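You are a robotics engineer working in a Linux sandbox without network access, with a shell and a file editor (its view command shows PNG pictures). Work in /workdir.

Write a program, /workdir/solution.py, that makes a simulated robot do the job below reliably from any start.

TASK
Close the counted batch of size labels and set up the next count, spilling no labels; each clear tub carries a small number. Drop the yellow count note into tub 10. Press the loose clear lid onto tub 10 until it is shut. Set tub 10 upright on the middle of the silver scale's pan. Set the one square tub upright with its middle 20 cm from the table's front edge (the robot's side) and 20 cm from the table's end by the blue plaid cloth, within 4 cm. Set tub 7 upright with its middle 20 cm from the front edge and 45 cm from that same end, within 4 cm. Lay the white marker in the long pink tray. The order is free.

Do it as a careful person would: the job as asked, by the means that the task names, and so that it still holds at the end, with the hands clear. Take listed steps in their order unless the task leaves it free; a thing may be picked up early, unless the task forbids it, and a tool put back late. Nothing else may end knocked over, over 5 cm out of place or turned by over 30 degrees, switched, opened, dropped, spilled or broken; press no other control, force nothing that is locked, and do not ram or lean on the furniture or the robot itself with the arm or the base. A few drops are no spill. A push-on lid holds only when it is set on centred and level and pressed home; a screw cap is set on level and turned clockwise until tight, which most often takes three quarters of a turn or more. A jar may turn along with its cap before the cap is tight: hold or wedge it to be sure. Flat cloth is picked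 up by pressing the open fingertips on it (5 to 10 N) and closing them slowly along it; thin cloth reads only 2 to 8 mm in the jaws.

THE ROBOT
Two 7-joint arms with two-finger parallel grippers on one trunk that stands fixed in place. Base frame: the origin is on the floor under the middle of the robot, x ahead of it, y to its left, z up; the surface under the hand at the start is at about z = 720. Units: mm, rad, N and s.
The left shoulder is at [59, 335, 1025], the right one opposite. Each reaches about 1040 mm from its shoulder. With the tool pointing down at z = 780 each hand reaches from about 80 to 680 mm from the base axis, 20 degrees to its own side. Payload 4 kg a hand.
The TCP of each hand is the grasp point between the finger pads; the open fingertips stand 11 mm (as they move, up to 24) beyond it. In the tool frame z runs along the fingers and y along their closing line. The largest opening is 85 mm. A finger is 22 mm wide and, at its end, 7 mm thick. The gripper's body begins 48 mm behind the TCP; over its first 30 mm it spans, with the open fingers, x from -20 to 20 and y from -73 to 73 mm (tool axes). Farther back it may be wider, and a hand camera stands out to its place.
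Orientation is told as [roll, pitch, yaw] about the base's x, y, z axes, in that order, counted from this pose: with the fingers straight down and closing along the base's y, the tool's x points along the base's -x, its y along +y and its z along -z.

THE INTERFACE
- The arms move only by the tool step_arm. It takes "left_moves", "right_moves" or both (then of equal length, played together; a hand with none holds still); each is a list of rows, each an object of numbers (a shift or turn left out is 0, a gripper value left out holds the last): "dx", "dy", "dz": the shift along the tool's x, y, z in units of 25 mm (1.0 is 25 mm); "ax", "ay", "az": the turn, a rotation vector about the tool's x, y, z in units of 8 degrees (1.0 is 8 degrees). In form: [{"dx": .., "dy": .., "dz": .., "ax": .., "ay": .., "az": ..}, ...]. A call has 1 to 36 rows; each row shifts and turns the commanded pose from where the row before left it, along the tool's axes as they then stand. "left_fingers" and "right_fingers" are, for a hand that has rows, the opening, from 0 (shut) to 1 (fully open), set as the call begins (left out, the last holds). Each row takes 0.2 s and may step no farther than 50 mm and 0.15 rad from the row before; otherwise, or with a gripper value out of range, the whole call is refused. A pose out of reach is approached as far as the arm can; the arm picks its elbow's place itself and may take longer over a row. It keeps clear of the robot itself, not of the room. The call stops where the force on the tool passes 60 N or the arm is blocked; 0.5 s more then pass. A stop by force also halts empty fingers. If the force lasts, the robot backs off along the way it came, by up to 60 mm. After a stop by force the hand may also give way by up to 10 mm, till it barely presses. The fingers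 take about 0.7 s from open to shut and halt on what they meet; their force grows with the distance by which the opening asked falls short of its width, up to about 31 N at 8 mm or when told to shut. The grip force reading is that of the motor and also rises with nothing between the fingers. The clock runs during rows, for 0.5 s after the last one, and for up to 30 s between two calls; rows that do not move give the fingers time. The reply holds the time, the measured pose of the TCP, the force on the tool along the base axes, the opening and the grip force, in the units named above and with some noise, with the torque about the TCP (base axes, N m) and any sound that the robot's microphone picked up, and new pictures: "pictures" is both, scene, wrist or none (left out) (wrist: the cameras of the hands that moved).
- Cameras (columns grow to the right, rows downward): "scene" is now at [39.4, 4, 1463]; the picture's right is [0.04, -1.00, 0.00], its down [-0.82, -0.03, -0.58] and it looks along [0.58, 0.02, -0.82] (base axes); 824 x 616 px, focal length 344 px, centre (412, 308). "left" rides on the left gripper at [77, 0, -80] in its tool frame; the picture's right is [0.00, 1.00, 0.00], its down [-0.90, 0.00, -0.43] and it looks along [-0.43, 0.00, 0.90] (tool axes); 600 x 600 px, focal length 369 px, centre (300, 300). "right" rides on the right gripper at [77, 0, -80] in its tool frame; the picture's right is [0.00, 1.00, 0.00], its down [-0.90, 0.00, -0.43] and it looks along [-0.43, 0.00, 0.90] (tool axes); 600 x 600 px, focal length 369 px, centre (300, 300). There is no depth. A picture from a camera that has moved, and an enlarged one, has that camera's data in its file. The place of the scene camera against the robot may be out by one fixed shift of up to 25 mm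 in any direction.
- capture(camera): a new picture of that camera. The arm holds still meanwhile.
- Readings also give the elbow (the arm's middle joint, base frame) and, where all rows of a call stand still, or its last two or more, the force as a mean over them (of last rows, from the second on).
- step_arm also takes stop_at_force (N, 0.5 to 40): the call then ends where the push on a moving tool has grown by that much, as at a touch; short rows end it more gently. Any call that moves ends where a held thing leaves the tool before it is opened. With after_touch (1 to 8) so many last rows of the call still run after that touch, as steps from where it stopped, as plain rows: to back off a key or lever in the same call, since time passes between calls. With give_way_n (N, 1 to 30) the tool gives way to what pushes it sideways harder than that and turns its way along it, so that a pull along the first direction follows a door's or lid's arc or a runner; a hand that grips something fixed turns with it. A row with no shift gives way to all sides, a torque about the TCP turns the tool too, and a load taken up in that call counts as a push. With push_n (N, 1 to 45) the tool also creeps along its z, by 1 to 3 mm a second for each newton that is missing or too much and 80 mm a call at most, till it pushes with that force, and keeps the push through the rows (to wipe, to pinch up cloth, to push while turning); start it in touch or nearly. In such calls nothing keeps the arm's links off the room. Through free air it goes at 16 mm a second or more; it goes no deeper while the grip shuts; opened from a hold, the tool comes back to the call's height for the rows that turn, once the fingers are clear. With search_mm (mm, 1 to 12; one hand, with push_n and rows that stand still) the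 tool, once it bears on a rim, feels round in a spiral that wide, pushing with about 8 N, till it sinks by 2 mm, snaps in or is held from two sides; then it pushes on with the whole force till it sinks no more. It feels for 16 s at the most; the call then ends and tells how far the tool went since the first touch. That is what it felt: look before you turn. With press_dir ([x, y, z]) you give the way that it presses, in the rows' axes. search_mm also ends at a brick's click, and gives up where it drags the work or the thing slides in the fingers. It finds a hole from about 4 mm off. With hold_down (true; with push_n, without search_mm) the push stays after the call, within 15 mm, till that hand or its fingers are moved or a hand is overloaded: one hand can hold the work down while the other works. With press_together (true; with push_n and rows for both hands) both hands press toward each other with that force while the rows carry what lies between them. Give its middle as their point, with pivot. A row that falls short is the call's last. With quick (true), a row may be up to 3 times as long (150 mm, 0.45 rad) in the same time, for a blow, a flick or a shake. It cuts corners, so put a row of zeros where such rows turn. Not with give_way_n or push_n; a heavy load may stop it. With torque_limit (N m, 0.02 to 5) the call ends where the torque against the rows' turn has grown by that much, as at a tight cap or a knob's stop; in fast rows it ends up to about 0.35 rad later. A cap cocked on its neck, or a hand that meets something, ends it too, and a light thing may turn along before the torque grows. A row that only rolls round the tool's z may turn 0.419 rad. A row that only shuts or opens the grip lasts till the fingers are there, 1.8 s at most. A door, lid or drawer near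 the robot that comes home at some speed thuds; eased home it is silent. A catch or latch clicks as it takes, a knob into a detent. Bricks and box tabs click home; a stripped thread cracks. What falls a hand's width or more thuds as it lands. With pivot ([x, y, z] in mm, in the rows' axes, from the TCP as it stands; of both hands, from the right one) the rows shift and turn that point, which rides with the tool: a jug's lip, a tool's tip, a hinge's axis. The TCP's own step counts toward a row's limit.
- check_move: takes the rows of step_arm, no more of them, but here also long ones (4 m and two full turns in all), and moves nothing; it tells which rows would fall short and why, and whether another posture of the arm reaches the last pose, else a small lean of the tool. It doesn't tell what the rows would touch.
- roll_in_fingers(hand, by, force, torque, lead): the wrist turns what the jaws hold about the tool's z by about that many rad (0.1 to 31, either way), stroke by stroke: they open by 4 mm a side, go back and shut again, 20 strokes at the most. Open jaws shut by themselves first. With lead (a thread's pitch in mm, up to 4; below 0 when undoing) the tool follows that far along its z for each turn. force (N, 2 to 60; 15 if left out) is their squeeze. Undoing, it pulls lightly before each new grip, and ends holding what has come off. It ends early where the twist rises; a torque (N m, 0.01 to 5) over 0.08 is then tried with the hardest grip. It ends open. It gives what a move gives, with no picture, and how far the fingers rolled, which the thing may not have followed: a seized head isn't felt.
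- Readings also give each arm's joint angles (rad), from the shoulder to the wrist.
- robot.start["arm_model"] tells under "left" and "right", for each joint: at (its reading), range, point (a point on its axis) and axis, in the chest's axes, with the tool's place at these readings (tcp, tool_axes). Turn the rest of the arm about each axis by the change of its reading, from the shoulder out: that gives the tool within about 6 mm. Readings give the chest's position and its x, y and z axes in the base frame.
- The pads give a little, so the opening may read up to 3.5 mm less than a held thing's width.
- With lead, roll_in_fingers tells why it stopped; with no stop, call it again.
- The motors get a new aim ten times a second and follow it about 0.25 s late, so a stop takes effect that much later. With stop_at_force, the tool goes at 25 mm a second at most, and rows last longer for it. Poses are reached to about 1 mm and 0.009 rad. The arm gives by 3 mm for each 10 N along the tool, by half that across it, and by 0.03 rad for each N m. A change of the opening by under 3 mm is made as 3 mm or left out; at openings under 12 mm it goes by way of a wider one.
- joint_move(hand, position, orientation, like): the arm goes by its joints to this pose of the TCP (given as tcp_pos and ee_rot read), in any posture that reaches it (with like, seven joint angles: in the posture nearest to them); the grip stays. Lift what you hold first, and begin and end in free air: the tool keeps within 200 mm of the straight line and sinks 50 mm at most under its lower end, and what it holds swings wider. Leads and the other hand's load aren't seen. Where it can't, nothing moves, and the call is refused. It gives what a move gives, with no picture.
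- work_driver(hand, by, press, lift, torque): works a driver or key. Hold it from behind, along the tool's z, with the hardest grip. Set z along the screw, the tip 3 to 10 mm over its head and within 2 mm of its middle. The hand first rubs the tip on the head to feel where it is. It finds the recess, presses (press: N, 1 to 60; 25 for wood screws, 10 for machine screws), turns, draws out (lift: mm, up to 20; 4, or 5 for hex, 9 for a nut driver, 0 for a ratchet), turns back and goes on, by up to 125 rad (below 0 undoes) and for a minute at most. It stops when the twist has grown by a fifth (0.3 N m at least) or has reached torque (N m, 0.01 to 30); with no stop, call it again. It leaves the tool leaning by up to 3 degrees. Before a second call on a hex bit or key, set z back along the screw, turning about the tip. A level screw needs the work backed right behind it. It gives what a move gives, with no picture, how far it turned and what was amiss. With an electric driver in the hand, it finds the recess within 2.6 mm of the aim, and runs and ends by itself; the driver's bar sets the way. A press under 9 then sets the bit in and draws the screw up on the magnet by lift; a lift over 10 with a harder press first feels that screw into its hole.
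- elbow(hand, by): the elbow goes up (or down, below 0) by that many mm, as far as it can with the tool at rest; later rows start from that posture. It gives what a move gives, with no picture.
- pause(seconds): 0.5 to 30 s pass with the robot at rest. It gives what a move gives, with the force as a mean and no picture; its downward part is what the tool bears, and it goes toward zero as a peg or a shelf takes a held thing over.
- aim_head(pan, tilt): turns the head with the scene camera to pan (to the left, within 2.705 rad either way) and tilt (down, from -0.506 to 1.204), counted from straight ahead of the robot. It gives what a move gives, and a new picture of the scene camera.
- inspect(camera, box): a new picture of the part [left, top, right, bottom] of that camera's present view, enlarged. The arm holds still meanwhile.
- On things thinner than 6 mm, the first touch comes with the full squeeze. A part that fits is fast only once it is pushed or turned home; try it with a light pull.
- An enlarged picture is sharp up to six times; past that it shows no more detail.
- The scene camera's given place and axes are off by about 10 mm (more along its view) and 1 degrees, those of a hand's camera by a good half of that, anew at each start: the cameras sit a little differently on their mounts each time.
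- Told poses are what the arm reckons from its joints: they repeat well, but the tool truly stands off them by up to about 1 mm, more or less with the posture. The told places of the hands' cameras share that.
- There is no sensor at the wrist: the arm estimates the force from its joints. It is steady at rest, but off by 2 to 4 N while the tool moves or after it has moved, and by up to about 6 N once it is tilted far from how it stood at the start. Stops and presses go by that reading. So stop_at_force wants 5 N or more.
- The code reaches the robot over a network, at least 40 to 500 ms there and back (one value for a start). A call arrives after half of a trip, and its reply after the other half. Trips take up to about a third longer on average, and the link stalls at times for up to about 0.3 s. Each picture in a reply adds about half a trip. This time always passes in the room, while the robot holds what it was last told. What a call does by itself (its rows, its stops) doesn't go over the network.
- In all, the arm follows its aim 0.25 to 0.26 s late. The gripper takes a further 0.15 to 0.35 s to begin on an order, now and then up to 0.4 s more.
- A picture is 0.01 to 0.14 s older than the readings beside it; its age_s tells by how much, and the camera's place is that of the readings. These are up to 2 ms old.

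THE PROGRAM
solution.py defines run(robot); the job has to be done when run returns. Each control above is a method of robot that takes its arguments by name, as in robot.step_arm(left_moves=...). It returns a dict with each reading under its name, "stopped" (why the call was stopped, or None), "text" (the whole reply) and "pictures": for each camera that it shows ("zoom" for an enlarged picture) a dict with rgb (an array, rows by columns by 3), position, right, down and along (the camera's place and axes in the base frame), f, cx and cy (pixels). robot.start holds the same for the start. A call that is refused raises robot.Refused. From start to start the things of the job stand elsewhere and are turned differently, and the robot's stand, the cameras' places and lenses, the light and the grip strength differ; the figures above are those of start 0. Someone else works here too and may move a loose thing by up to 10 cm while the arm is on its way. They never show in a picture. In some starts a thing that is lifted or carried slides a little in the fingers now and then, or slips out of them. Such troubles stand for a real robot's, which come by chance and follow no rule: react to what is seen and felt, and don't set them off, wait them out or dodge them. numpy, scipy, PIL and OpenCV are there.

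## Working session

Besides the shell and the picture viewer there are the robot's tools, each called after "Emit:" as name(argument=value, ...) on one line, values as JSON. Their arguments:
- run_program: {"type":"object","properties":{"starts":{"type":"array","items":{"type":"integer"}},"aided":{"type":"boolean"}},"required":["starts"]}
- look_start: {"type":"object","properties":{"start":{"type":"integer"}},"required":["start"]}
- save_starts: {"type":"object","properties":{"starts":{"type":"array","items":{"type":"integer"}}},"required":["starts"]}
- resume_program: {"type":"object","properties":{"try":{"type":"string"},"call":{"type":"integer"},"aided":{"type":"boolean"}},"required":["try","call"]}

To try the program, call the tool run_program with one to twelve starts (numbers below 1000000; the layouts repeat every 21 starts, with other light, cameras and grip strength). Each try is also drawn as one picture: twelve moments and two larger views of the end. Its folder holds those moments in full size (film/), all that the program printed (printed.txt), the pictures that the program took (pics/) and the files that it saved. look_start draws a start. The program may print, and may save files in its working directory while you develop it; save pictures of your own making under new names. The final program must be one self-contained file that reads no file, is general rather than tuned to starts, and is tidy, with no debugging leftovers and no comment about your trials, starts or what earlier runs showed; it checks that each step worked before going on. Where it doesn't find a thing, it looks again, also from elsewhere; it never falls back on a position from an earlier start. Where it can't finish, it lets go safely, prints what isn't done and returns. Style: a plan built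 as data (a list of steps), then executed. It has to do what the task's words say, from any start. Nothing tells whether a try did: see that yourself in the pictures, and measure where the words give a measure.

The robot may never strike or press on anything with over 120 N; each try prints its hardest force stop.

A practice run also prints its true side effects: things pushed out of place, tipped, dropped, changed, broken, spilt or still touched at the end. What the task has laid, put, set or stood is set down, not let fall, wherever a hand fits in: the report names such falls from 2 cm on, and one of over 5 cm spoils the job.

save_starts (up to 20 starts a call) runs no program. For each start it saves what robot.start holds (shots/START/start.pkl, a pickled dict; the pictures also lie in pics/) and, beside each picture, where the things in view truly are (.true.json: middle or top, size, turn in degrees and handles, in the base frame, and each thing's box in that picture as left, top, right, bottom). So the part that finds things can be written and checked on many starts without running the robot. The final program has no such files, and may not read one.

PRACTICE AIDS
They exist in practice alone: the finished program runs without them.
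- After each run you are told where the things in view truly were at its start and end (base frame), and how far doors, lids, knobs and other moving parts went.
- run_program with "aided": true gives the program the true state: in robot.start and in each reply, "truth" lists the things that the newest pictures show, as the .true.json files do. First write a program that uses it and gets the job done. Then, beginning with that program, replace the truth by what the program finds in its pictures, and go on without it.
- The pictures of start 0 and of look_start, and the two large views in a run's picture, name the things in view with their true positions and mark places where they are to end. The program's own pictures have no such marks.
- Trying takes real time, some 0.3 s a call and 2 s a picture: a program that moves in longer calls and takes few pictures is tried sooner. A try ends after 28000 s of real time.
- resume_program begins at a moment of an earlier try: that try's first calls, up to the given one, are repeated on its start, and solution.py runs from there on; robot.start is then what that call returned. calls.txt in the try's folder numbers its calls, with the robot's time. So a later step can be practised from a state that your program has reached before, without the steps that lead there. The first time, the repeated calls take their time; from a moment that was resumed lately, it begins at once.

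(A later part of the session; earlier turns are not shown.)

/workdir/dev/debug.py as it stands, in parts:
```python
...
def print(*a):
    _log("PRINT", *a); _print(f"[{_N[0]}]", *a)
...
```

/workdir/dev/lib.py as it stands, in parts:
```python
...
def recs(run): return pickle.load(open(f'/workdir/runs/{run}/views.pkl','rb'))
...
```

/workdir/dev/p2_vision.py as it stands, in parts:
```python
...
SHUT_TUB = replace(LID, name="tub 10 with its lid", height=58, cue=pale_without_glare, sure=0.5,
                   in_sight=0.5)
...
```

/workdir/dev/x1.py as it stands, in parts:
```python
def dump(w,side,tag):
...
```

Emit:
run_program(starts=[3024,3027,3030,3033,3036,3039])

```text
start 3024: the program ran to its end; ended at 527 s after 257 calls; force stops 0; side effects: none; picture: runs/050_start3024/film.png
truly, at the start (base frame, mm): count note middle [490.0, 260.0, 721.0], its own corners [[461.0, 273.0, 722.0], [476.0, 232.0, 722.0], [519.0, 247.0, 720.0], [504.0, 288.0, 720.0]], 100% lying open; number 10 tub middle [490.0, 40.0, 749.0], turned -90.0 degrees; kitchen scale pan top [438.0, -300.0, 738.0], turned -90.0 degrees; marker pen middle [684.0, 8.0, 727.0], turned -37.0 degrees; pen tray top [575.0, -299.0, 724.0], turned 92.0 degrees; number 7 tub middle [778.0, -84.0, 742.0], turned -101.0 degrees; square number 8 tub middle [699.0, 207.0, 756.0], turned -90.0 degrees; xxxl size label middle [650.0, 214.0, 729.0], its own corners [[659.0, 224.0, 730.0], [645.0, 227.0, 729.0], [641.0, 203.0, 728.0], [654.0, 201.0, 730.0]], 100% lying open; xxxl size label middle [647.0, 243.0, 727.0], its own corners [[653.0, 256.0, 725.0], [639.0, 254.0, 725.0], [642.0, 230.0, 727.0], [656.0, 232.0, 728.0]], 100% lying open; xxxl size label middle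 [655.0, 236.0, 730.0], its own corners [[659.0, 222.0, 731.0], [668.0, 232.0, 733.0], [652.0, 249.0, 728.0], [642.0, 239.0, 728.0]], 100% lying open; xxxl size label middle [642.0, 182.0, 728.0], its own corners [[648.0, 194.0, 730.0], [636.0, 194.0, 725.0], [635.0, 170.0, 726.0], [648.0, 170.0, 733.0]], 100% lying open; xxxl size label middle [650.0, 233.0, 726.0], its own corners [[662.0, 225.0, 726.0], [649.0, 219.0, 728.0], [639.0, 240.0, 725.0], [652.0, 246.0, 726.0]], 100% lying open; xxxl size label middle [657.0, 208.0, 731.0], its own corners [[649.0, 197.0, 732.0], [643.0, 210.0, 732.0], [665.0, 219.0, 730.0], [671.0, 206.0, 730.0]], 100% lying open; xxl size label middle [651.0, 198.0, 727.0], its own corners [[653.0, 184.0, 726.0], [640.0, 190.0, 725.0], [649.0, 212.0, 728.0], [662.0, 206.0, 728.0]], 100% lying open; xxxl size label middle [661.0, 207.0, 732.0], its own corners [[648.0, 205.0, 733.0], [657.0, 194.0, 734.0], [675.0, 210.0, 730.0], [665.0, 221.0, 731.0]], 100% lying open; xxxl size label middle [648.0, 174.0, 729.0], its own corners [[644.0, 187.0, 727.0], [657.0, 185.0, 731.0], [653.0, 161.0, 731.0], [640.0, 163.0, 728.0]], 100% lying open
truly, at the end (base frame, mm): number 10 tub middle [438.0, -301.0, 767.0], turned -90.0 degrees; kitchen scale pan top [438.0, -300.0, 738.0], turned -90.0 degrees; marker pen middle [574.0, -299.0, 731.0], turned 3.0 degrees; pen tray top [573.0, -299.0, 724.0], turned 92.0 degrees; number 7 tub middle [482.0, 49.0, 742.0], turned -101.0 degrees; square number 8 tub middle [482.0, 299.0, 756.0], turned -90.0 degrees; tub lid middle [438.0, -301.0, 795.0], turned -90.0 degrees; kitchen scale tare button middle [334.0, -355.0, 739.0], slid to -0.0 (shut 0.0, open 2.0); xxxl size label middle [464.0, 353.0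, 729.0], its own corners [[451.0, 359.0, 729.0], [453.0, 345.0, 730.0], [476.0, 347.0, 728.0], [475.0, 361.0, 727.0]], 100% lying open; xxxl size label middle [446.0, 348.0, 728.0], its own corners [[436.0, 358.0, 727.0], [433.0, 344.0, 728.0], [456.0, 339.0, 729.0], [459.0, 353.0, 728.0]], 100% lying open; xxxl size label middle [450.0, 344.0, 727.0], its own corners [[462.0, 338.0, 728.0], [451.0, 330.0, 727.0], [438.0, 350.0, 726.0], [450.0, 358.0, 726.0]], 100% lying open; xxxl size label middle [483.0, 349.0, 730.0], its own corners [[493.0, 359.0, 728.0], [480.0, 362.0, 726.0], [473.0, 340.0, 731.0], [486.0, 336.0, 734.0]], 100% lying open; xxxl size label middle [460.0, 339.0, 730.0], its own corners [[474.0, 338.0, 730.0], [466.0, 327.0, 729.0], [446.0, 340.0, 731.0], [454.0, 352.0, 732.0]], 100% lying open; count slip middle [578.0, -481.0, 724.0], its own corners [[590.0, -489.0, 725.0], [584.0, -468.0, 725.0], [567.0, -473.0, 725.0], [573.0, -494.0, 725.0]], 100% lying open; xxxl size label middle [430.0, 335.0, 727.0], its own corners [[435.0, 348.0, 725.0], [421.0, 346.0, 725.0], [424.0, 322.0, 727.0], [438.0, 325.0, 728.0]], 100% lying open; xxxl size label middle [493.0, 354.0, 729.0], its own corners [[503.0, 363.0, 727.0], [506.0, 351.0, 732.0], [483.0, 344.0, 730.0], [480.0, 357.0, 726.0]], 100% lying open
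truly, parts that move: kitchen scale tare button slides from 0 (shut) to 2 (open) mm: -0 at the start, -0 to -0 on the way, -0 at the end
[257] All steps are done.
calls 257 cpu 39

start 3027: the program ran to its end; ended at 529 s after 260 calls; force stops 0; side effects: none; picture: runs/050_start3027/film.png
truly, at the start (base frame, mm): count note middle [490.0, 310.0, 721.0], its own corners [[461.0, 323.0, 722.0], [476.0, 282.0, 722.0], [519.0, 297.0, 720.0], [504.0, 338.0, 720.0]], 100% lying open; number 10 tub middle [378.0, 97.0, 749.0], turned -96.0 degrees; kitchen scale pan top [438.0, -250.0, 738.0], turned -90.0 degrees; marker pen middle [684.0, 58.0, 727.0], turned -37.0 degrees; pen tray top [575.0, -185.0, 724.0], turned -90.0 degrees; number 7 tub middle [778.0, -34.0, 742.0], turned -101.0 degrees; work table top [665.0, -300.0, 720.0], turned -90.0 degrees; square number 8 tub middle [700.0, 256.0, 756.0], turned -90.0 degrees; tub lid middle [450.0, -70.0, 723.0], turned -90.0 degrees; kitchen scale middle [420.0, -250.0, 729.0], turned -90.0 degrees; long pink tray middle [575.0, -185.0, 725.0], turned -90.0 degrees; count slip middle [576.0, -3.0, 724.0], its own corners [[565.0, 5.0, 725.0], [570.0, -16.0, 725.0], [588.0, -12.0, 725.0], [583.0, 10.0, 725.0]], 100% lying open; xxxl size label middle [642.0, 232.0, 728.0], its own corners [[649.0, 244.0, 730.0], [636.0, 243.0, 725.0], [635.0, 220.0, 726.0], [648.0, 220.0, 733.0]], 100% lying open; xxxl size label middle [650.0, 264.0, 729.0], its own corners [[659.0, 274.0, 730.0], [645.0, 277.0, 729.0], [641.0, 253.0, 728.0], [654.0, 251.0, 730.0]], 100% lying open; xxxl size label middle [648.0, 224.0, 729.0], its own corners [[644.0, 237.0, 727.0], [657.0, 235.0, 731.0], [653.0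, 211.0, 731.0], [640.0, 213.0, 728.0]], 100% lying open; xxxl size label middle [657.0, 258.0, 731.0], its own corners [[649.0, 247.0, 732.0], [643.0, 259.0, 732.0], [665.0, 269.0, 730.0], [671.0, 256.0, 730.0]], 100% lying open
truly, at the end (base frame, mm): count note middle [486.0, -232.0, 776.0], its own corners [[463.0, -254.0, 775.0], [507.0, -256.0, 772.0], [510.0, -211.0, 779.0], [466.0, -209.0, 782.0]], 100% lying open; number 10 tub middle [439.0, -252.0, 767.0], turned -91.0 degrees; kitchen scale pan top [438.0, -250.0, 738.0], turned -90.0 degrees; marker pen middle [573.0, -188.0, 731.0], turned 0.0 degrees; pen tray top [573.0, -185.0, 724.0], turned -90.0 degrees; number 7 tub middle [478.0, 98.0, 742.0], turned -101.0 degrees; work table top [665.0, -300.0, 720.0], turned -90.0 degrees; square number 8 tub middle [480.0, 348.0, 756.0], turned -90.0 degrees; xxxl size label middle [445.0, 397.0, 728.0], its own corners [[435.0, 406.0, 726.0], [432.0, 393.0, 728.0], [455.0, 388.0, 729.0], [458.0, 402.0, 728.0]], 100% lying open; xxxl size label middle [463.0, 402.0, 729.0], its own corners [[450.0, 409.0, 730.0], [451.0, 395.0, 730.0], [475.0, 396.0, 728.0], [474.0, 410.0, 727.0]], 100% lying open; xxxl size label middle [458.0, 388.0, 730.0], its own corners [[472.0, 388.0, 729.0], [464.0, 376.0, 729.0], [444.0, 389.0, 731.0], [452.0, 401.0, 732.0]], 100% lying open; xxxl size label middle [481.0, 399.0, 730.0], its own corners [[493.0, 407.0, 729.0], [480.0, 412.0, 726.0], [470.0, 390.0, 731.0], [483.0, 385.0, 734.0]], 100% lying open; xxxl size label middle [428.0, 384.0, 727.0], its own corners [[433.0, 397.0, 725.0], [420.0, 395.0, 725.0], [424.0, 371.0, 727.0], [437.0, 374.0, 728.0]], 100% lying open; xxxl size label middle [435.0, 378.0, 730.0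], its own corners [[439.0, 365.0, 731.0], [449.0, 375.0, 732.0], [432.0, 391.0, 728.0], [422.0, 381.0, 728.0]], 100% lying open; xxxl size label middle [450.0, 389.0, 726.0], its own corners [[438.0, 396.0, 726.0], [438.0, 382.0, 726.0], [461.0, 382.0, 726.0], [462.0, 396.0, 726.0]], 100% lying open; xxxl size label middle [445.0, 375.0, 729.0], its own corners [[454.0, 365.0, 729.0], [458.0, 378.0, 730.0], [435.0, 385.0, 728.0], [431.0, 372.0, 729.0]], 100% lying open
truly, parts that move: kitchen scale tare button slides from 0 (shut) to 2 (open) mm: -0 at the start, -0 to -0 on the way, -0 at the end
[260] All steps are done.
calls 260 cpu 36

start 3030: the program ran to its end; ended at 491 s after 259 calls; force stops 0; side effects: none; picture: runs/050_start3030/film.png
truly, at the start (base frame, mm): count note middle [540.0, 260.0, 721.0], its own corners [[511.0, 273.0, 722.0], [526.0, 232.0, 722.0], [569.0, 247.0, 720.0], [554.0, 288.0, 720.0]], 100% lying open; number 10 tub middle [474.0, 54.0, 749.0], turned -67.0 degrees; kitchen scale pan top [488.0, -300.0, 738.0], turned -90.0 degrees; marker pen middle [734.0, 8.0, 727.0], turned -37.0 degrees; pen tray top [626.0, -235.0, 724.0], turned -90.0 degrees; number 7 tub middle [828.0, -84.0, 742.0], turned -101.0 degrees; square number 8 tub middle [749.0, 207.0, 756.0], turned -90.0 degrees; tub lid middle [500.0, -120.0, 723.0], turned -90.0 degrees; kitchen scale middle [470.0, -300.0, 729.0], turned -90.0 degrees; long pink tray middle [626.0, -235.0, 725.0], turned -90.0 degrees; kitchen scale tare button middle [384.0, -355.0, 739.0], slid to -0.0 (shut 0.0, open 2.0); count slip middle [627.0, -53.0, 724.0], its own corners [[615.0, -45.0, 725.0], [620.0, -66.0, 725.0], [638.0, -61.0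, 725.0], [633.0, -40.0, 725.0]], 100% lying open; tape tag middle [683.0, -40.0, 721.0], turned -72.0 degrees; filled mailing bag middle [720.0, -413.0, 765.0]; eraser middle [754.0, -38.0, 723.0], turned -57.0 degrees; xxxl size label middle [697.0, 243.0, 727.0], its own corners [[703.0, 256.0, 725.0], [689.0, 254.0, 725.0], [692.0, 230.0, 727.0], [706.0, 232.0, 728.0]], 100% lying open
truly, at the end (base frame, mm): count note middle [531.0, -318.0, 757.0], its own corners [[525.0, -345.0, 773.0], [559.0, -316.0, 774.0], [537.0, -290.0, 742.0], [503.0, -319.0, 742.0]], 87% lying open; number 10 tub middle [489.0, -302.0, 767.0], turned -90.0 degrees; kitchen scale pan top [488.0, -300.0, 738.0], turned -90.0 degrees; marker pen middle [626.0, -239.0, 731.0], turned 1.0 degrees; pen tray top [626.0, -235.0, 724.0], turned -90.0 degrees; number 7 tub middle [531.0, 50.0, 742.0], turned -101.0 degrees; square number 8 tub middle [532.0, 300.0, 756.0], turned -90.0 degrees; tub lid middle [489.0, -302.0, 795.0], turned -90.0 degrees; kitchen scale tare button middle [384.0, -355.0, 739.0], slid to -0.0 (shut 0.0, open 2.0); xxxl size label middle [496.0, 350.0, 728.0], its own corners [[485.0, 359.0, 726.0], [482.0, 345.0, 727.0], [506.0, 341.0, 729.0], [509.0, 354.0, 728.0]], 100% lying open; xxxl size label middle [513.0, 355.0, 729.0], its own corners [[501.0, 361.0, 729.0], [501.0, 347.0, 730.0], [525.0, 348.0, 728.0], [525.0, 362.0, 727.0]], 100% lying open; xxxl size label middle [479.0, 337.0, 727.0], its own corners [[484.0, 350.0, 725.0], [470.0, 347.0, 725.0], [474.0, 324.0, 727.0], [488.0, 326.0, 728.0]], 100% lying open; xxxl size label middle [500.0, 346.0, 727.0], its own corners [[512.0, 339.0, 728.0], [500.0, 332.0, 727.0], [487.0, 352.0, 726.0], [499.0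, 359.0, 726.0]], 100% lying open; xxxl size label middle [486.0, 331.0, 730.0], its own corners [[489.0, 317.0, 731.0], [499.0, 327.0, 732.0], [482.0, 344.0, 728.0], [472.0, 334.0, 728.0]], 100% lying open; xxxl size label middle [509.0, 341.0, 730.0], its own corners [[523.0, 340.0, 730.0], [515.0, 328.0, 729.0], [495.0, 341.0, 731.0], [503.0, 353.0, 732.0]], 100% lying open; xxxl size label middle [500.0, 342.0, 726.0], its own corners [[488.0, 349.0, 726.0], [488.0, 335.0, 726.0], [512.0, 335.0, 726.0], [512.0, 349.0, 726.0]], 100% lying open
truly, parts that move: kitchen scale tare button slides from 0 (shut) to 2 (open) mm: -0 at the start, -0 to -0 on the way, -0 at the end
[259] All steps are done.
calls 259 cpu 39

start 3033: the program ran to its end; ended at 472 s after 256 calls; force stops 0; side effects: none; picture: runs/050_start3033/film.png
truly, at the start (base frame, mm): count note middle [540.0, 210.0, 721.0], its own corners [[511.0, 223.0, 722.0], [526.0, 182.0, 722.0], [569.0, 197.0, 720.0], [554.0, 238.0, 720.0]], 100% lying open; number 10 tub middle [507.0, -11.0, 749.0], turned 4.0 degrees; kitchen scale pan top [488.0, -350.0, 738.0], turned -90.0 degrees; marker pen middle [734.0, -42.0, 727.0], turned -37.0 degrees; pen tray top [625.0, -285.0, 724.0], turned -90.0 degrees; number 7 tub middle [828.0, -134.0, 742.0], turned -101.0 degrees; square number 8 tub middle [750.0, 156.0, 756.0], turned -90.0 degrees; kitchen scale middle [470.0, -350.0, 729.0], turned -90.0 degrees; kitchen scale tare button middle [384.0, -405.0, 739.0], slid to -0.0 (shut 0.0, open 2.0); tub lid middle [500.0, -170.0, 723.0], turned -90.0 degrees; xxxl size label middle [697.0, 193.0, 727.0], its own corners [[703.0, 206.0, 725.0], [689.0, 204.0, 725.0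], [692.0, 180.0, 727.0], [706.0, 182.0, 728.0]], 100% lying open; xxxl size label middle [700.0, 164.0, 729.0], its own corners [[709.0, 174.0, 730.0], [695.0, 177.0, 729.0], [691.0, 153.0, 728.0], [704.0, 151.0, 730.0]], 100% lying open; xxxl size label middle [705.0, 186.0, 730.0], its own corners [[709.0, 172.0, 731.0], [718.0, 182.0, 733.0], [702.0, 199.0, 728.0], [692.0, 189.0, 728.0]], 100% lying open; xxxl size label middle [700.0, 182.0, 726.0], its own corners [[712.0, 174.0, 726.0], [699.0, 169.0, 728.0], [689.0, 190.0, 725.0], [702.0, 196.0, 726.0]], 100% lying open; xxxl size label middle [692.0, 132.0, 728.0], its own corners [[698.0, 144.0, 730.0], [686.0, 143.0, 725.0], [685.0, 120.0, 726.0], [698.0, 120.0, 733.0]], 100% lying open; xxxl size label middle [707.0, 158.0, 731.0], its own corners [[699.0, 147.0, 732.0], [693.0, 159.0, 732.0], [715.0, 169.0, 730.0], [721.0, 156.0, 730.0]], 100% lying open
truly, at the end (base frame, mm): count note middle [502.0, -415.0, 765.0], its own corners [[523.0, -409.0, 742.0], [527.0, -416.0, 785.0], [481.0, -423.0, 788.0], [478.0, -416.0, 744.0]], 27% lying open; number 10 tub middle [486.0, -351.0, 767.0], turned -1.0 degrees; kitchen scale pan top [488.0, -350.0, 738.0], turned -90.0 degrees; marker pen middle [626.0, -287.0, 731.0], turned 0.0 degrees; pen tray top [625.0, -285.0, 724.0], turned -90.0 degrees; number 7 tub middle [530.0, -1.0, 742.0], turned -101.0 degrees; square number 8 tub middle [531.0, 249.0, 756.0], turned -90.0 degrees; tub lid middle [486.0, -351.0, 795.0], turned 180.0 degrees; kitchen scale tare button middle [384.0, -405.0, 739.0], slid to -0.0 (shut 0.0, open 2.0); kitchen scale middle [470.0, -350.0, 729.0], turned -90.0 degrees; xxxl size label middle [495.0, 298.0, 728.0], its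 own corners [[485.0, 307.0, 726.0], [482.0, 294.0, 728.0], [505.0, 289.0, 729.0], [508.0, 303.0, 728.0]], 100% lying open; xxxl size label middle [512.0, 303.0, 729.0], its own corners [[500.0, 310.0, 729.0], [501.0, 296.0, 730.0], [525.0, 297.0, 728.0], [524.0, 311.0, 727.0]], 100% lying open; xxxl size label middle [479.0, 285.0, 727.0], its own corners [[484.0, 298.0, 725.0], [470.0, 296.0, 725.0], [474.0, 272.0, 727.0], [488.0, 275.0, 728.0]], 100% lying open; xxxl size label middle [508.0, 289.0, 730.0], its own corners [[522.0, 289.0, 730.0], [514.0, 277.0, 729.0], [495.0, 290.0, 731.0], [502.0, 302.0, 732.0]], 100% lying open; xxxl size label middle [500.0, 290.0, 726.0], its own corners [[488.0, 297.0, 726.0], [488.0, 283.0, 726.0], [512.0, 283.0, 726.0], [512.0, 297.0, 726.0]], 100% lying open; xxxl size label middle [531.0, 300.0, 730.0], its own corners [[542.0, 307.0, 729.0], [530.0, 313.0, 727.0], [519.0, 293.0, 730.0], [531.0, 286.0, 733.0]], 100% lying open
truly, parts that move: kitchen scale tare button slides from 0 (shut) to 2 (open) mm: -0 at the start, -0 to -0 on the way, -0 at the end
[256] All steps are done.
calls 256 cpu 36

start 3036: the program ran to its end; ended at 632 s after 346 calls; force stops 0; side effects: none; picture: runs/050_start3036/film.png
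truly, at the start (base frame, mm): count note middle [490.0, 260.0, 721.0], its own corners [[461.0, 273.0, 722.0], [476.0, 232.0, 722.0], [519.0, 247.0, 720.0], [504.0, 288.0, 720.0]], 100% lying open; number 10 tub middle [438.0, 46.0, 749.0], turned 71.0 degrees; kitchen scale pan top [438.0, -300.0, 738.0], turned -90.0 degrees; marker pen middle [684.0, 8.0, 727.0], turned -37.0 degrees; pen tray top [575.0, -235.0, 724.0], turned -90.0 degrees; number 7 tub middle [778.0, -84.0, 742.0], turned -101.0 degrees; square number 8 tub middle [700.0, 206.0, 756.0], turned -90.0 degrees; xxxl size label middle [650.0, 214.0, 729.0], its own corners [[659.0, 224.0, 730.0], [645.0, 227.0, 729.0], [641.0, 203.0, 728.0], [654.0, 201.0, 730.0]], 100% lying open; xxxl size label middle [642.0, 182.0, 728.0], its own corners [[648.0, 194.0, 730.0], [636.0, 193.0, 725.0], [635.0, 170.0, 726.0], [648.0, 170.0, 733.0]], 100% lying open; xxxl size label middle [647.0, 243.0, 727.0], its own corners [[653.0, 256.0, 725.0], [639.0, 254.0, 725.0], [642.0, 230.0, 727.0], [656.0, 232.0, 728.0]], 100% lying open; xxxl size label middle [655.0, 236.0, 730.0], its own corners [[659.0, 222.0, 731.0], [668.0, 232.0, 733.0], [652.0, 249.0, 728.0], [642.0, 239.0, 728.0]], 100% lying open; xxxl size label middle [657.0, 208.0, 731.0], its own corners [[649.0, 197.0, 732.0], [643.0, 209.0, 732.0], [665.0, 219.0, 730.0], [671.0, 206.0, 730.0]], 100% lying open; xxl size label middle [651.0, 198.0, 727.0], its own corners [[653.0, 184.0, 726.0], [640.0, 190.0, 725.0], [649.0, 212.0, 728.0], [662.0, 206.0, 728.0]], 100% lying open; xxxl size label middle [661.0, 207.0, 732.0], its own corners [[648.0, 205.0, 733.0], [657.0, 194.0, 734.0], [675.0, 210.0, 730.0], [665.0, 221.0, 731.0]], 100% lying open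; xxxl size label middle [648.0, 174.0, 729.0], its own corners [[644.0, 187.0, 727.0], [657.0, 185.0, 731.0], [653.0, 161.0, 731.0], [640.0, 163.0, 728.0]], 100% lying open; xxxl size label middle [649.0, 176.0, 728.0], its own corners [[659.0, 167.0, 730.0], [662.0, 181.0, 730.0], [640.0, 185.0, 725.0], [637.0, 172.0, 725.0]], 100% lying open
truly, at the end (base frame, mm): count note middle [498.0, -315.0, 764.0], its own corners [[489.0, -294.0, 742.0], [508.0, -290.0, 782.0], [508.0, -336.0, 786.0], [490.0, -340.0, 746.0]], 54% lying open; number 10 tub middle [437.0, -302.0, 767.0], turned 90.0 degrees; kitchen scale pan top [438.0, -300.0, 738.0], turned -90.0 degrees; marker pen middle [574.0, -235.0, 731.0], turned 0.0 degrees; pen tray top [573.0, -235.0, 724.0], turned -90.0 degrees; number 7 tub middle [480.0, 49.0, 742.0], turned -101.0 degrees; square number 8 tub middle [481.0, 296.0, 756.0], turned -90.0 degrees; tub lid middle [437.0, -302.0, 795.0], turned -90.0 degrees; kitchen scale tare button middle [334.0, -355.0, 739.0], slid to -0.0 (shut 0.0, open 2.0); xxxl size label middle [463.0, 351.0, 729.0], its own corners [[451.0, 357.0, 729.0], [452.0, 343.0, 730.0], [476.0, 344.0, 728.0], [475.0, 358.0, 727.0]], 100% lying open; xxxl size label middle [446.0, 346.0, 728.0], its own corners [[435.0, 355.0, 726.0], [433.0, 342.0, 727.0], [456.0, 337.0, 729.0], [459.0, 351.0, 728.0]], 100% lying open; xxxl size label middle [482.0, 347.0, 730.0], its own corners [[493.0, 356.0, 728.0], [480.0, 360.0, 726.0], [471.0, 339.0, 731.0], [484.0, 334.0, 734.0]], 100% lying open; xxxl size label middle [459.0, 337.0, 730.0], its own corners [[472.0, 336.0, 730.0], [465.0, 324.0, 729.0], [445.0, 338.0, 731.0], [453.0, 349.0, 732.0]], 100% lying open; xxxl size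 label middle [429.0, 333.0, 727.0], its own corners [[434.0, 346.0, 725.0], [420.0, 344.0, 725.0], [424.0, 320.0, 727.0], [438.0, 322.0, 728.0]], 100% lying open; xxxl size label middle [450.0, 338.0, 726.0], its own corners [[438.0, 345.0, 726.0], [438.0, 331.0, 726.0], [462.0, 331.0, 726.0], [462.0, 345.0, 726.0]], 100% lying open; xxxl size label middle [436.0, 327.0, 730.0], its own corners [[439.0, 314.0, 731.0], [449.0, 324.0, 732.0], [432.0, 340.0, 728.0], [422.0, 330.0, 728.0]], 100% lying open
truly, parts that move: kitchen scale tare button slides from 0 (shut) to 2 (open) mm: -0 at the start, -0 to -0 on the way, -0 at the end
[115] No number can be read on what looks like tub 10.
[252] set tub 10 on the scale: tub 10 with its lid is no longer where it was
[346] All steps are done.
calls 346 cpu 51

start 3039: the program ran to its end; ended at 547 s after 280 calls; force stops 0; side effects: none; picture: runs/050_start3039/film.png
truly, at the start (base frame, mm): count note middle [540.0, 310.0, 721.0], its own corners [[511.0, 323.0, 722.0], [526.0, 282.0, 722.0], [569.0, 297.0, 720.0], [554.0, 338.0, 720.0]], 100% lying open; number 10 tub middle [456.0, 86.0, 749.0], turned -79.0 degrees; kitchen scale pan top [488.0, -250.0, 738.0], turned -90.0 degrees; marker pen middle [734.0, 58.0, 727.0], turned -37.0 degrees; pen tray top [625.0, -185.0, 724.0], turned -90.0 degrees; number 7 tub middle [828.0, -34.0, 742.0], turned -101.0 degrees; square number 8 tub middle [750.0, 256.0, 756.0], turned -90.0 degrees; kitchen scale middle [470.0, -250.0, 729.0], turned -90.0 degrees; tub lid middle [500.0, -70.0, 723.0], turned -90.0 degrees; kitchen scale tare button middle [384.0, -305.0, 739.0], slid to -0.0 (shut 0.0, open 2.0); xxxl size label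 middle [692.0, 232.0, 728.0], its own corners [[699.0, 244.0, 730.0], [686.0, 243.0, 725.0], [685.0, 220.0, 726.0], [698.0, 220.0, 733.0]], 100% lying open; xxxl size label middle [698.0, 224.0, 729.0], its own corners [[694.0, 237.0, 727.0], [707.0, 235.0, 731.0], [703.0, 211.0, 731.0], [690.0, 213.0, 728.0]], 100% lying open; xxxl size label middle [700.0, 264.0, 729.0], its own corners [[709.0, 274.0, 730.0], [695.0, 277.0, 729.0], [691.0, 253.0, 728.0], [704.0, 251.0, 730.0]], 100% lying open; xxl size label middle [701.0, 248.0, 727.0], its own corners [[703.0, 234.0, 726.0], [690.0, 240.0, 725.0], [699.0, 262.0, 728.0], [712.0, 256.0, 728.0]], 100% lying open; xxxl size label middle [707.0, 258.0, 731.0], its own corners [[699.0, 247.0, 732.0], [693.0, 259.0, 732.0], [715.0, 269.0, 730.0], [721.0, 256.0, 730.0]], 100% lying open; xxxl size label middle [698.0, 293.0, 727.0], its own corners [[703.0, 306.0, 725.0], [689.0, 304.0, 725.0], [692.0, 280.0, 727.0], [706.0, 282.0, 728.0]], 100% lying open
truly, at the end (base frame, mm): count note middle [432.0, -235.0, 772.0], its own corners [[416.0, -252.0, 794.0], [444.0, -262.0, 761.0], [449.0, -218.0, 752.0], [420.0, -208.0, 783.0]], 76% lying open; number 10 tub middle [488.0, -251.0, 767.0], turned -89.0 degrees; kitchen scale pan top [488.0, -250.0, 738.0], turned -90.0 degrees; marker pen middle [626.0, -188.0, 731.0], turned 0.0 degrees; pen tray top [625.0, -185.0, 724.0], turned -90.0 degrees; number 7 tub middle [529.0, 99.0, 742.0], turned -101.0 degrees; square number 8 tub middle [531.0, 349.0, 756.0], turned -91.0 degrees; xxxl size label middle [495.0, 402.0, 728.0], its own corners [[485.0, 411.0, 726.0], [481.0, 398.0, 727.0], [504.0, 392.0, 729.0], [508.0, 405.0, 728.0]], 100% lying open; xxxl size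 label middle [478.0, 388.0, 726.0], its own corners [[484.0, 400.0, 725.0], [470.0, 400.0, 725.0], [471.0, 376.0, 727.0], [485.0, 376.0, 728.0]], 100% lying open; xxxl size label middle [484.0, 383.0, 729.0], its own corners [[487.0, 370.0, 731.0], [497.0, 379.0, 731.0], [482.0, 397.0, 727.0], [471.0, 387.0, 728.0]], 100% lying open; xxxl size label middle [514.0, 406.0, 729.0], its own corners [[502.0, 414.0, 729.0], [502.0, 400.0, 730.0], [526.0, 399.0, 728.0], [526.0, 413.0, 727.0]], 100% lying open; xxxl size label middle [498.0, 395.0, 727.0], its own corners [[510.0, 389.0, 728.0], [499.0, 382.0, 727.0], [486.0, 402.0, 726.0], [498.0, 409.0, 726.0]], 100% lying open; xxxl size label middle [509.0, 393.0, 730.0], its own corners [[523.0, 392.0, 728.0], [514.0, 380.0, 729.0], [495.0, 395.0, 731.0], [503.0, 406.0, 731.0]], 100% lying open; xxxl size label middle [499.0, 391.0, 726.0], its own corners [[487.0, 398.0, 726.0], [486.0, 384.0, 726.0], [510.0, 384.0, 726.0], [511.0, 398.0, 726.0]], 100% lying open; xxxl size label middle [493.0, 378.0, 729.0], its own corners [[502.0, 367.0, 729.0], [507.0, 381.0, 730.0], [484.0, 389.0, 728.0], [479.0, 376.0, 729.0]], 100% lying open; xxxl size label middle [481.0, 376.0, 726.0], its own corners [[492.0, 368.0, 726.0], [479.0, 362.0, 728.0], [470.0, 384.0, 725.0], [482.0, 390.0, 725.0]], 100% lying open
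truly, parts that move: kitchen scale tare button slides from 0 (shut) to 2 (open) mm: -0 at the start, -0 to -0 on the way, -0 at the end
[209] set the square tub in its place: what the left hand held has left its fingers
[280] All steps are done.
calls 280 cpu 41
```

```bash
cd /workdir; dev/lg.sh 050_start3036 60 135 | cut -c1-130
```

```text
[61] joint r 0 [561.5 -204.2 899.4] [0 15 -40] w 85.2 
[62] r 1 [560.5 -204.6 893] [0 15 -40] w 85.2 
[64] r 2 [562.3 -206.2 900.3] [0 15 -40] w 85.2 
[65] joint r 0 [470.7 -93.2 1003.3] [0 15 -100] w 85.2 
[67] joint r 0 [578.7 15.9 900] [0 15 -140] w 85.2 
[68] r 1 [578.6 15.8 892.5] [0 15 -140] w 85.2 
[70] r 2 [577.4 14.2 900.2] [0 15 -140] w 85.2 
[71] joint r 0 [686.4 -89.8 982.2] [0 15 -180] w 85.2 
[73] joint r 0 [669.3 -358 1002.9] [0 15 -160] w 85.2 
[75] joint r 0 [400.4 -519.8 1039.9] [0 0 -90] w 85.2 
[76] joint l 0 [427.9 99 909.3] [0 15 100] w 85.2 
[77] fit tub 10 [437.2 45.8 776.5] yaw -19.1 s 1.00 v 1.00 
[78] joint l 0 [523.1 37.3 954.8] [6 -4 161] w 85.2 
[80] number None
[81] joint l 0 [654 248.9 909.1] [0 15 160] w 85.2 
[82] fit tub 10 [668.5 208.7 778.3] yaw -90.2 tilt 0.4 s 0.71 v 1.00 
[83] l 2 [616.9 227.4 909.1] [-1 15 160] w 85.2 
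[84] fit tub 10 [666.9 208.9 779.8] yaw -90.0 tilt 0.3 s 0.69 v 1.00 
[85] l 2 [642.3 192.1 909.6] [0 15 160] w 85.2 
[86] fit tub 10 [668.2 202.3 776.5] yaw -89.9 s 0.71 v 0.97 
[87] joint l 0 [695.8 239.3 957.2] [3 -5 -99] w 85.2 
[88] fit tub 10 [823.5 202.9 784.9] yaw -90.2 tilt 0.5 s 0.81 v 1.00 
[89] l 3 [675.6 202.6 956.9] [-3 -5 -81] w 85.2 
[90] fit tub 10 [666.9 205 776.5] yaw -90.0 s 0.67 v 1.00 
[91] joint l 0 [454.9 -16.8 909.3] [0 15 -100] w 85.2 
[92] fit tub 10 [436.9 44.8 776.5] yaw -19.1 s 1.00 v 1.00 
[93] joint l 0 [520.6 18.1 956.3] [-1 -5 180] w 85.2 
[95] number None
[96] joint l 0 [771.8 204 909.5] [0 15 180] w 85.2 
[97] fit tub 10 [824.2 206.5 774.1] yaw -89.8 tilt 1.3 s 0.72 v 1.00 
[98] joint l 0 [774.8 243 944.7] [19 7 -154] w 85.2 
[99] fit tub 10 [821.7 203.1 783.6] yaw -89.9 tilt 1.1 s 0.85 v 1.00 
[100] joint l 0 [712.7 215.5 955.7] [3 -5 -100] w 85.2 
[101] fit tub 10 [824.1 202.5 784.2] yaw -90.1 tilt 0.3 s 0.78 v 1.00 
[102] joint l 0 [712.7 366.3 935.9] [7 -27 -100] w 85.2 
[104] number None
[105] joint l 0 [666.2 50.9 931.1] [-25 -16 117] w 85.2 
[107] number 9
[108] joint l 0 [722.4 -20.1 900.5] [-7 25 117] w 85.2 
[109] l 1 [722 -19.9 896.6] [-7 25 116] w 85.2 
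[110] fit tub 10 [761 -48.7 773.9] yaw 77.9 tilt 6.9 s 0.62 v 1.00 
[111] joint l 0 [722 -40.9 945.8] [18 7 -154] w 85.2 
[112] fit tub 10 [777 -85.4 760.3] yaw -10.9 tilt 1.0 s 0.99 v 1.00 
[113] joint l 0 [610.2 -77.1 915.3] [19 -23 -39] w 85.2 
[115] number 7
[115] PRINT No number can be read on what looks like tub 10.
[116] joint l 0 [542.2 258.1 900.5] [0 15 -0] w 85.2 
[117] l 2 [542.5 259 854.3] [0 15 0] w 85.2 
[118] fit the note [489.6 258.7 721] yaw 19.6 s 1.00 v 1.00 
[119] l 3 [554.5 258.7 899.7] [0 15 0] w 85.2 
[120] joint l 0 [492.7 250.6 900.2] [0 0 -160] w 85.2 
[121] l 1 f0.0 [492.8 250.6 900.4] [0 0 -160] w 0.0 
[122] l 2 [492.1 251.2 854.3] [0 0 -160] w 0.0 
[123] fit the note [487.7 258.7 721] yaw 19.4 s 0.89 v 1.00 
[124] l 3 [489.4 250.9 758.3] [0 0 -161] w 0.0 
[125] l 1 s8 [491.9 251.5 751.1] [0 0 -161] w 0.0 F [-1.2, 0.8, 0.5] 
[126] l 6 s5 [490.6 251.7 744.9] [0 0 -160] w 0.0 F [0.9, 0.7, 0.2] TOUCH5
[127] l 18 {'push_n': 4} [381.1 483.4 744.9] [0 0 180] w 0.0 F [0.8, -0.4, 6.5] 
[128] l 4 [380.7 484.2 773.3] [0 0 -180] w 0.0 
[129] l 4 [380 483.7 899.6] [0 0 180] w 0.0 
[130] joint l 0 [338.8 526.7 899.6] [0 15 140] w 0.0 
[131] l 1 f1.0 [338.8 526.7 899.9] [0 15 140] w 85.2 
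[132] l 2 [339.1 526.1 853.2] [0 15 140] w 85.2 
[133] fit the note [382.3 490.7 721] yaw -0.6 s 1.00 v 1.00 
[134] l 3 [330.1 534.1 900.7] [0 15 140] w 85.2 
[135] joint l 0 [382.7 559.2 900.5] [62 0 180] w 85.2 
```

```bash
cd /workdir; cat dev/show.py | head -40; python3 dev/show.py 050_start3036:79,80,95,115 s=450 c=2
```

```text
# show.py run:call ... -> my/a.png with the best fit of each thing
exec(open('/workdir/dev/lib.py').read())
SH={s.name:s for s in THINGS+(SHUT_TUB,)}
ims=[]; size=500; cols=3
for a in sys.argv[1:]:
    if a.startswith('s='): size=int(a[2:]); continue
    if a.startswith('c='): cols=int(a[2:]); continue
    run,ns=a.split(':'); R=recs(run)
    for n in ns.split(','):
        r=next(r for r in R if r['n']==int(n)); v=mk(r); im=v.rgb.astype('u1').copy()
        for name in {f[0] for f in r['fits']}&set(SH):
            f=max((f for f in r['fits'] if f[0]==name),key=lambda f:f[3][0]); im=draw(v,SH[name],Pose(f[1],f[2]),im)
        cv2.putText(im,n,(5,590),0,1,(255,255,0),2); ims.append(im)
save(ims,cols,'a',size)
```

View /workdir/my/a.png

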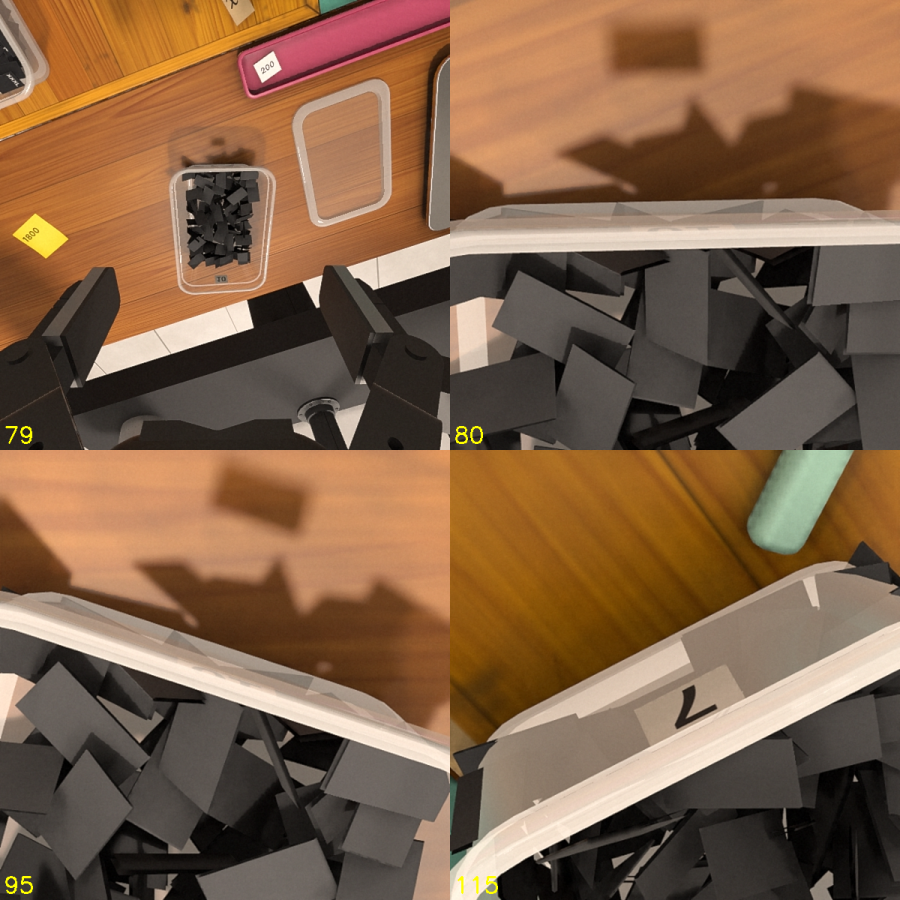

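```bash
cd /workdir; dev/lg.sh 050_start3036 244 268 | cut -c1-130; echo; dev/lg.sh 050_start3039 200 235 | cut -c1-130; python3 dev/show.py 050_start3036:247,252 s=450 c=2 2>&1 | tail -1
```

```text
[244] joint r 0 [378.7 -265.1 900.2] [0 15 140] w 85.2 
[245] r 1 [378.6 -264.7 869.7] [0 15 140] w 85.2 
[246] fit the scale [418.8 -300.4 737.5] yaw 180.0 s 1.00 v 0.95 
[247] r 2 [373.1 -260.1 900.8] [0 15 140] w 85.2 
[248] joint r 0 [387.4 81.8 910.8] [0 15 140] w 85.2 
[249] fit tub 10 with its lid [427.7 47.1 778] yaw -18.5 s 1.00 v 0.76 
[250] joint r 0 [411.7 -0.2 908.4] [0 0 -19] w 85.2 
[251] r 1 f0.31 [411.7 -0.2 908.4] [0 0 -19] w 26.0 
[252] fit tub 10 with its lid [428 47.3 778] yaw -18.8 s 1.00 v 0.08 
[252] PRINT set tub 10 on the scale: tub 10 with its lid is no longer where it was
[253] joint r 0 [469.4 -319 900] [0 15 -20] w 26.0 
[254] r 1 f1.0 [469.4 -319.1 900] [0 15 -20] w 85.2 
[255] r 1 [468.6 -318.1 869.7] [0 15 -20] w 85.2 
[256] fit the scale [419.2 -299.9 737.5] yaw 180.0 s 1.00 v 0.95 
[257] r 2 [476.5 -320.9 900.3] [0 15 -20] w 85.2 
[258] joint r 0 [478.2 29.1 910.7] [0 15 -20] w 85.2 
[259] fit tub 10 with its lid [428.5 47.5 778] yaw -18.7 s 1.00 v 0.83 
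[260] r 1 f0.31 [478.3 28.6 910.6] [0 15 -20] w 26.5 
[261] r 3 [412.5 0 909.3] [0 0 -19] w 26.5 
[262] fit tub 10 with its lid [428.5 46.9 778] yaw -18.7 s 1.00 v 0.85 
[263] r 3 [411.8 0.4 833] [0 0 -19] w 26.5 
[264] r 3 s8 [412.7 -1 805.5] [0 0 -18] w 26.0 F [0.2, -1.2, -0.2] 
[265] r 6 s5 [413.4 -0.1 798.3] [0 0 -19] w 26.0 F [-0.7, -1.9, -0.8] TOUCH6
[266] r 1 [412.2 -0.1 798.2] [0 0 -19] w 26.5 
[267] r 1 f0.0 [412.5 0.4 799] [0 0 -19] w 12.0 
[268] r 1 [412.5 0.3 799] [0 0 -19] w 12.0 

[200] fit the square tub [749.2 255.7 791.2] yaw -90.0 s 0.78 v 1.00 
[201] l 1 f0.33 [739.7 308.4 923.7] [0 15 100] w 28.1 
[202] l 4 [650.3 256.5 904.6] [-11 0 90] w 28.1 
[203] fit the square tub [749.7 255.5 791.2] yaw -89.8 s 1.00 v 0.91 
[204] l 3 [666.3 254.4 829.7] [-11 0 90] w 28.1 
[205] l 4 s8 [672.2 255.5 796.3] [-11 0 90] w 28.1 F [-1.0, -0.8, 0.8] 
[206] l 1 f0.0 [672.1 255.7 796.3] [-11 0 90] w 6.8 
[207] l 1 [672.1 255.7 796.3] [-11 0 90] w 6.8 
[208] l 3 [672.3 255.7 814.9] [-11 1 90] w 6.8 
[209] l 14 [535.2 256.2 814.1] [-11 0 90] w 0.0 F [0.2, -1.0, 0.1] LEFT8
[209] PRINT set the square tub in its place: what the left hand held has left its fingers
[210] l 1 f0.14 [534.8 256.5 814.4] [-11 0 90] w 12.0 
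[211] l 1 [534.7 256.5 814.4] [-11 0 90] w 12.0 
[212] l 3 [523.4 256.2 899.6] [-11 0 90] w 12.0 
[213] l 1 f1.0 [523.5 256 899.6] [-11 0 90] w 85.2 
[214] l 3 [603.6 309.2 924.3] [0 15 100] w 85.2 
[215] fit the square tub [661 256.7 791.2] yaw -90.3 s 1.00 v 1.00 
[216] l 2 [651.4 309.7 923.4] [0 15 100] w 85.2 
[217] fit the square tub [661 256.7 791.2] yaw -90.3 s 1.00 v 1.00 
[218] l 1 f0.33 [651.1 309.9 923.5] [0 15 100] w 28.4 
[219] l 3 [563.2 257.5 904.7] [-11 0 90] w 28.4 
[220] fit the square tub [661.4 256.4 791.2] yaw -90.2 s 1.00 v 0.90 
[221] l 3 [577 256.1 829.9] [-11 0 90] w 28.4 
[222] l 4 s8 [584 256.4 795.6] [-11 0 90] w 28.4 F [-1.6, -0.3, 0.8] 
[223] l 1 f0.0 [584 256.4 795.8] [-11 0 90] w 6.8 
[224] l 1 [584 256.4 795.8] [-11 0 90] w 6.8 
[225] l 3 [584.1 256.2 813.8] [-11 0 90] w 6.8 
[226] l 12 [454 349.2 812.5] [-11 0 90] w 6.8 
[227] l 7 s5 [453.8 348.6 797] [-11 0 89] w 6.8 F [-1.1, 0.5, 1.1] 
[228] l 1 f0.33 [453.8 348.7 797] [-11 0 89] w 28.1 
[229] l 1 [453.9 348.7 797] [-11 0 89] w 28.1 
[230] l 4 [447.5 348.4 825.8] [-11 0 89] w 28.1 
[231] l 3 [435.4 348.8 900.7] [-11 0 89] w 28.1 
[232] joint l 0 [540.2 401.5 923.3] [0 15 80] w 28.1 
[233] l 1 f1.0 [540.7 401.4 923.8] [0 15 80] w 85.2 
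[234] fit the square tub [530.7 348.1 791.2] yaw -90.6 s 1.00 v 1.00 
[234] ===== set tub 7 in its place
[235] joint l 0 [777.5 23 899.5] [-8 25 117] w 85.2 
StopIteration
```

```bash
cd /workdir; python3 dev/show.py 050_start3036:249,252 s=450 c=2 2>&1 | tail -1
```

```text
(no output)
```

View /workdir/my/a.png

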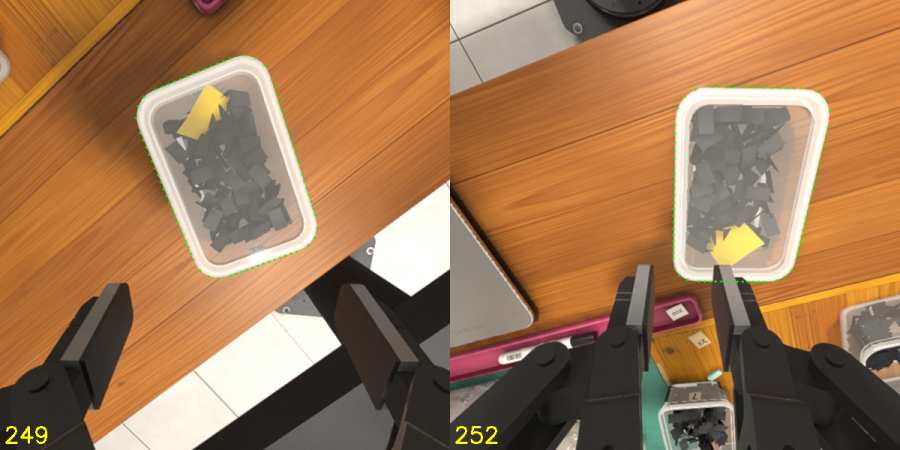

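```bash
cd /workdir; cat dev/lib.py; ls runs | wc -l; ls runs/*/views.pkl | wc -l; du -sh runs; df -h /workdir | tail -1
```

```text
import pickle,time,sys,glob,os
from PIL import Image
for _f in sorted(glob.glob('/workdir/dev/p[0-9]_*.py')): exec(compile(open(_f).read(),_f,'exec'))
np.set_printoptions(precision=2,suppress=True,linewidth=200)
def draw(view,shape,pose,im=None,col=(0,255,0)):
    im=view.rgb.astype('u1').copy() if im is None else im
    for p in view.pixels(pose.apply(shape.outline()[0])): cv2.circle(im,(int(p[0]*16),int(p[1]*16)),16,col,-1,cv2.LINE_AA,4)
    return im
def save(ims,cols=3,name='a',size=None):
    if size: ims=[cv2.resize(m,(size,int(size*m.shape[0]/m.shape[1])),interpolation=cv2.INTER_AREA) for m in ims]
    h=max(m.shape[0] for m in ims);w=max(m.shape[1] for m in ims);cols=min(cols,len(ims))
    W=np.zeros((h*((len(ims)+cols-1)//cols),w*cols,3),'u1')
    for i,m in enumerate(ims): W[i//cols*h:i//cols*h+m.shape[0],i%cols*w:i%cols*w+m.shape[1]]=m if m.ndim==3 else m[...,None]
    Image.fromarray(W).save(f'/workdir/my/{name}.png')
TN={'the note':'count note','the lid':'tub lid','tub 10':'number 10 tub','tub 7':'number 7 tub','the square tub':'square number 8 tub','the scale':'kitchen scale','the tray':'long pink tray','the marker':'marker pen'}
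def load(run):
    out={}
    for v in pickle.load(open(f'/workdir/runs/{run}/views.pkl','rb')):
        w=View(v['picture'],Pose(*v['mount']),v['tool'] and Pose(*v['tool']),v['opening']); w.rec=v; w.rgb=w.rgb; out.setdefault(v['n'],[]).append(w)
    return out
def recs(run): return pickle.load(open(f'/workdir/runs/{run}/views.pkl','rb'))
def mk(v): return View(v['picture'],Pose(*v['mount']),v['tool'] and Pose(*v['tool']),v['opening'])
def ortho(view,pose,hx,hy,k=3):
    P=pose.apply(grid(np.arange(hx,-hx,-1/k),np.arange(hy,-hy,-1/k))); px=view.pixels(P).astype('f4')
    return cv2.remap(view.rgb,px,None,cv2.INTER_CUBIC).clip(0,255).astype('u1')
def oline(im,shape,hx,hy,k=3):
    im=im.copy()
    for p in shape.outline()[0]: cv2.circle(im,(int((hy-p[1])*k*16),int((hx-p[0])*k*16)),14,(0,255,0),-1,cv2.LINE_AA,4)
    return im
92
42
4.4G	runs
/dev/vda        252G  6.0G   76G   8% /
```

```bash
cd /workdir; cat > dev/q21.py <<'E'
# shut-tub views: old rule against new
exec(open('/workdir/dev/lib.py').read())
import gc
out=[]
for f in sorted(glob.glob('/workdir/runs/*/views.pkl')):
    run=f.split('/')[-2]
    try: R=recs(run)
    except Exception as e: continue
    for r in R:
        F=[x for x in r['fits'] if x[0]==SHUT_TUB.name]
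        if F: r['run']=run; out.append(r)
    del R; gc.collect()
pickle.dump(out,open('/workdir/dev/shut.pkl','wb')); print(len(out))
E
python3 dev/q21.py
```

```text
126
```

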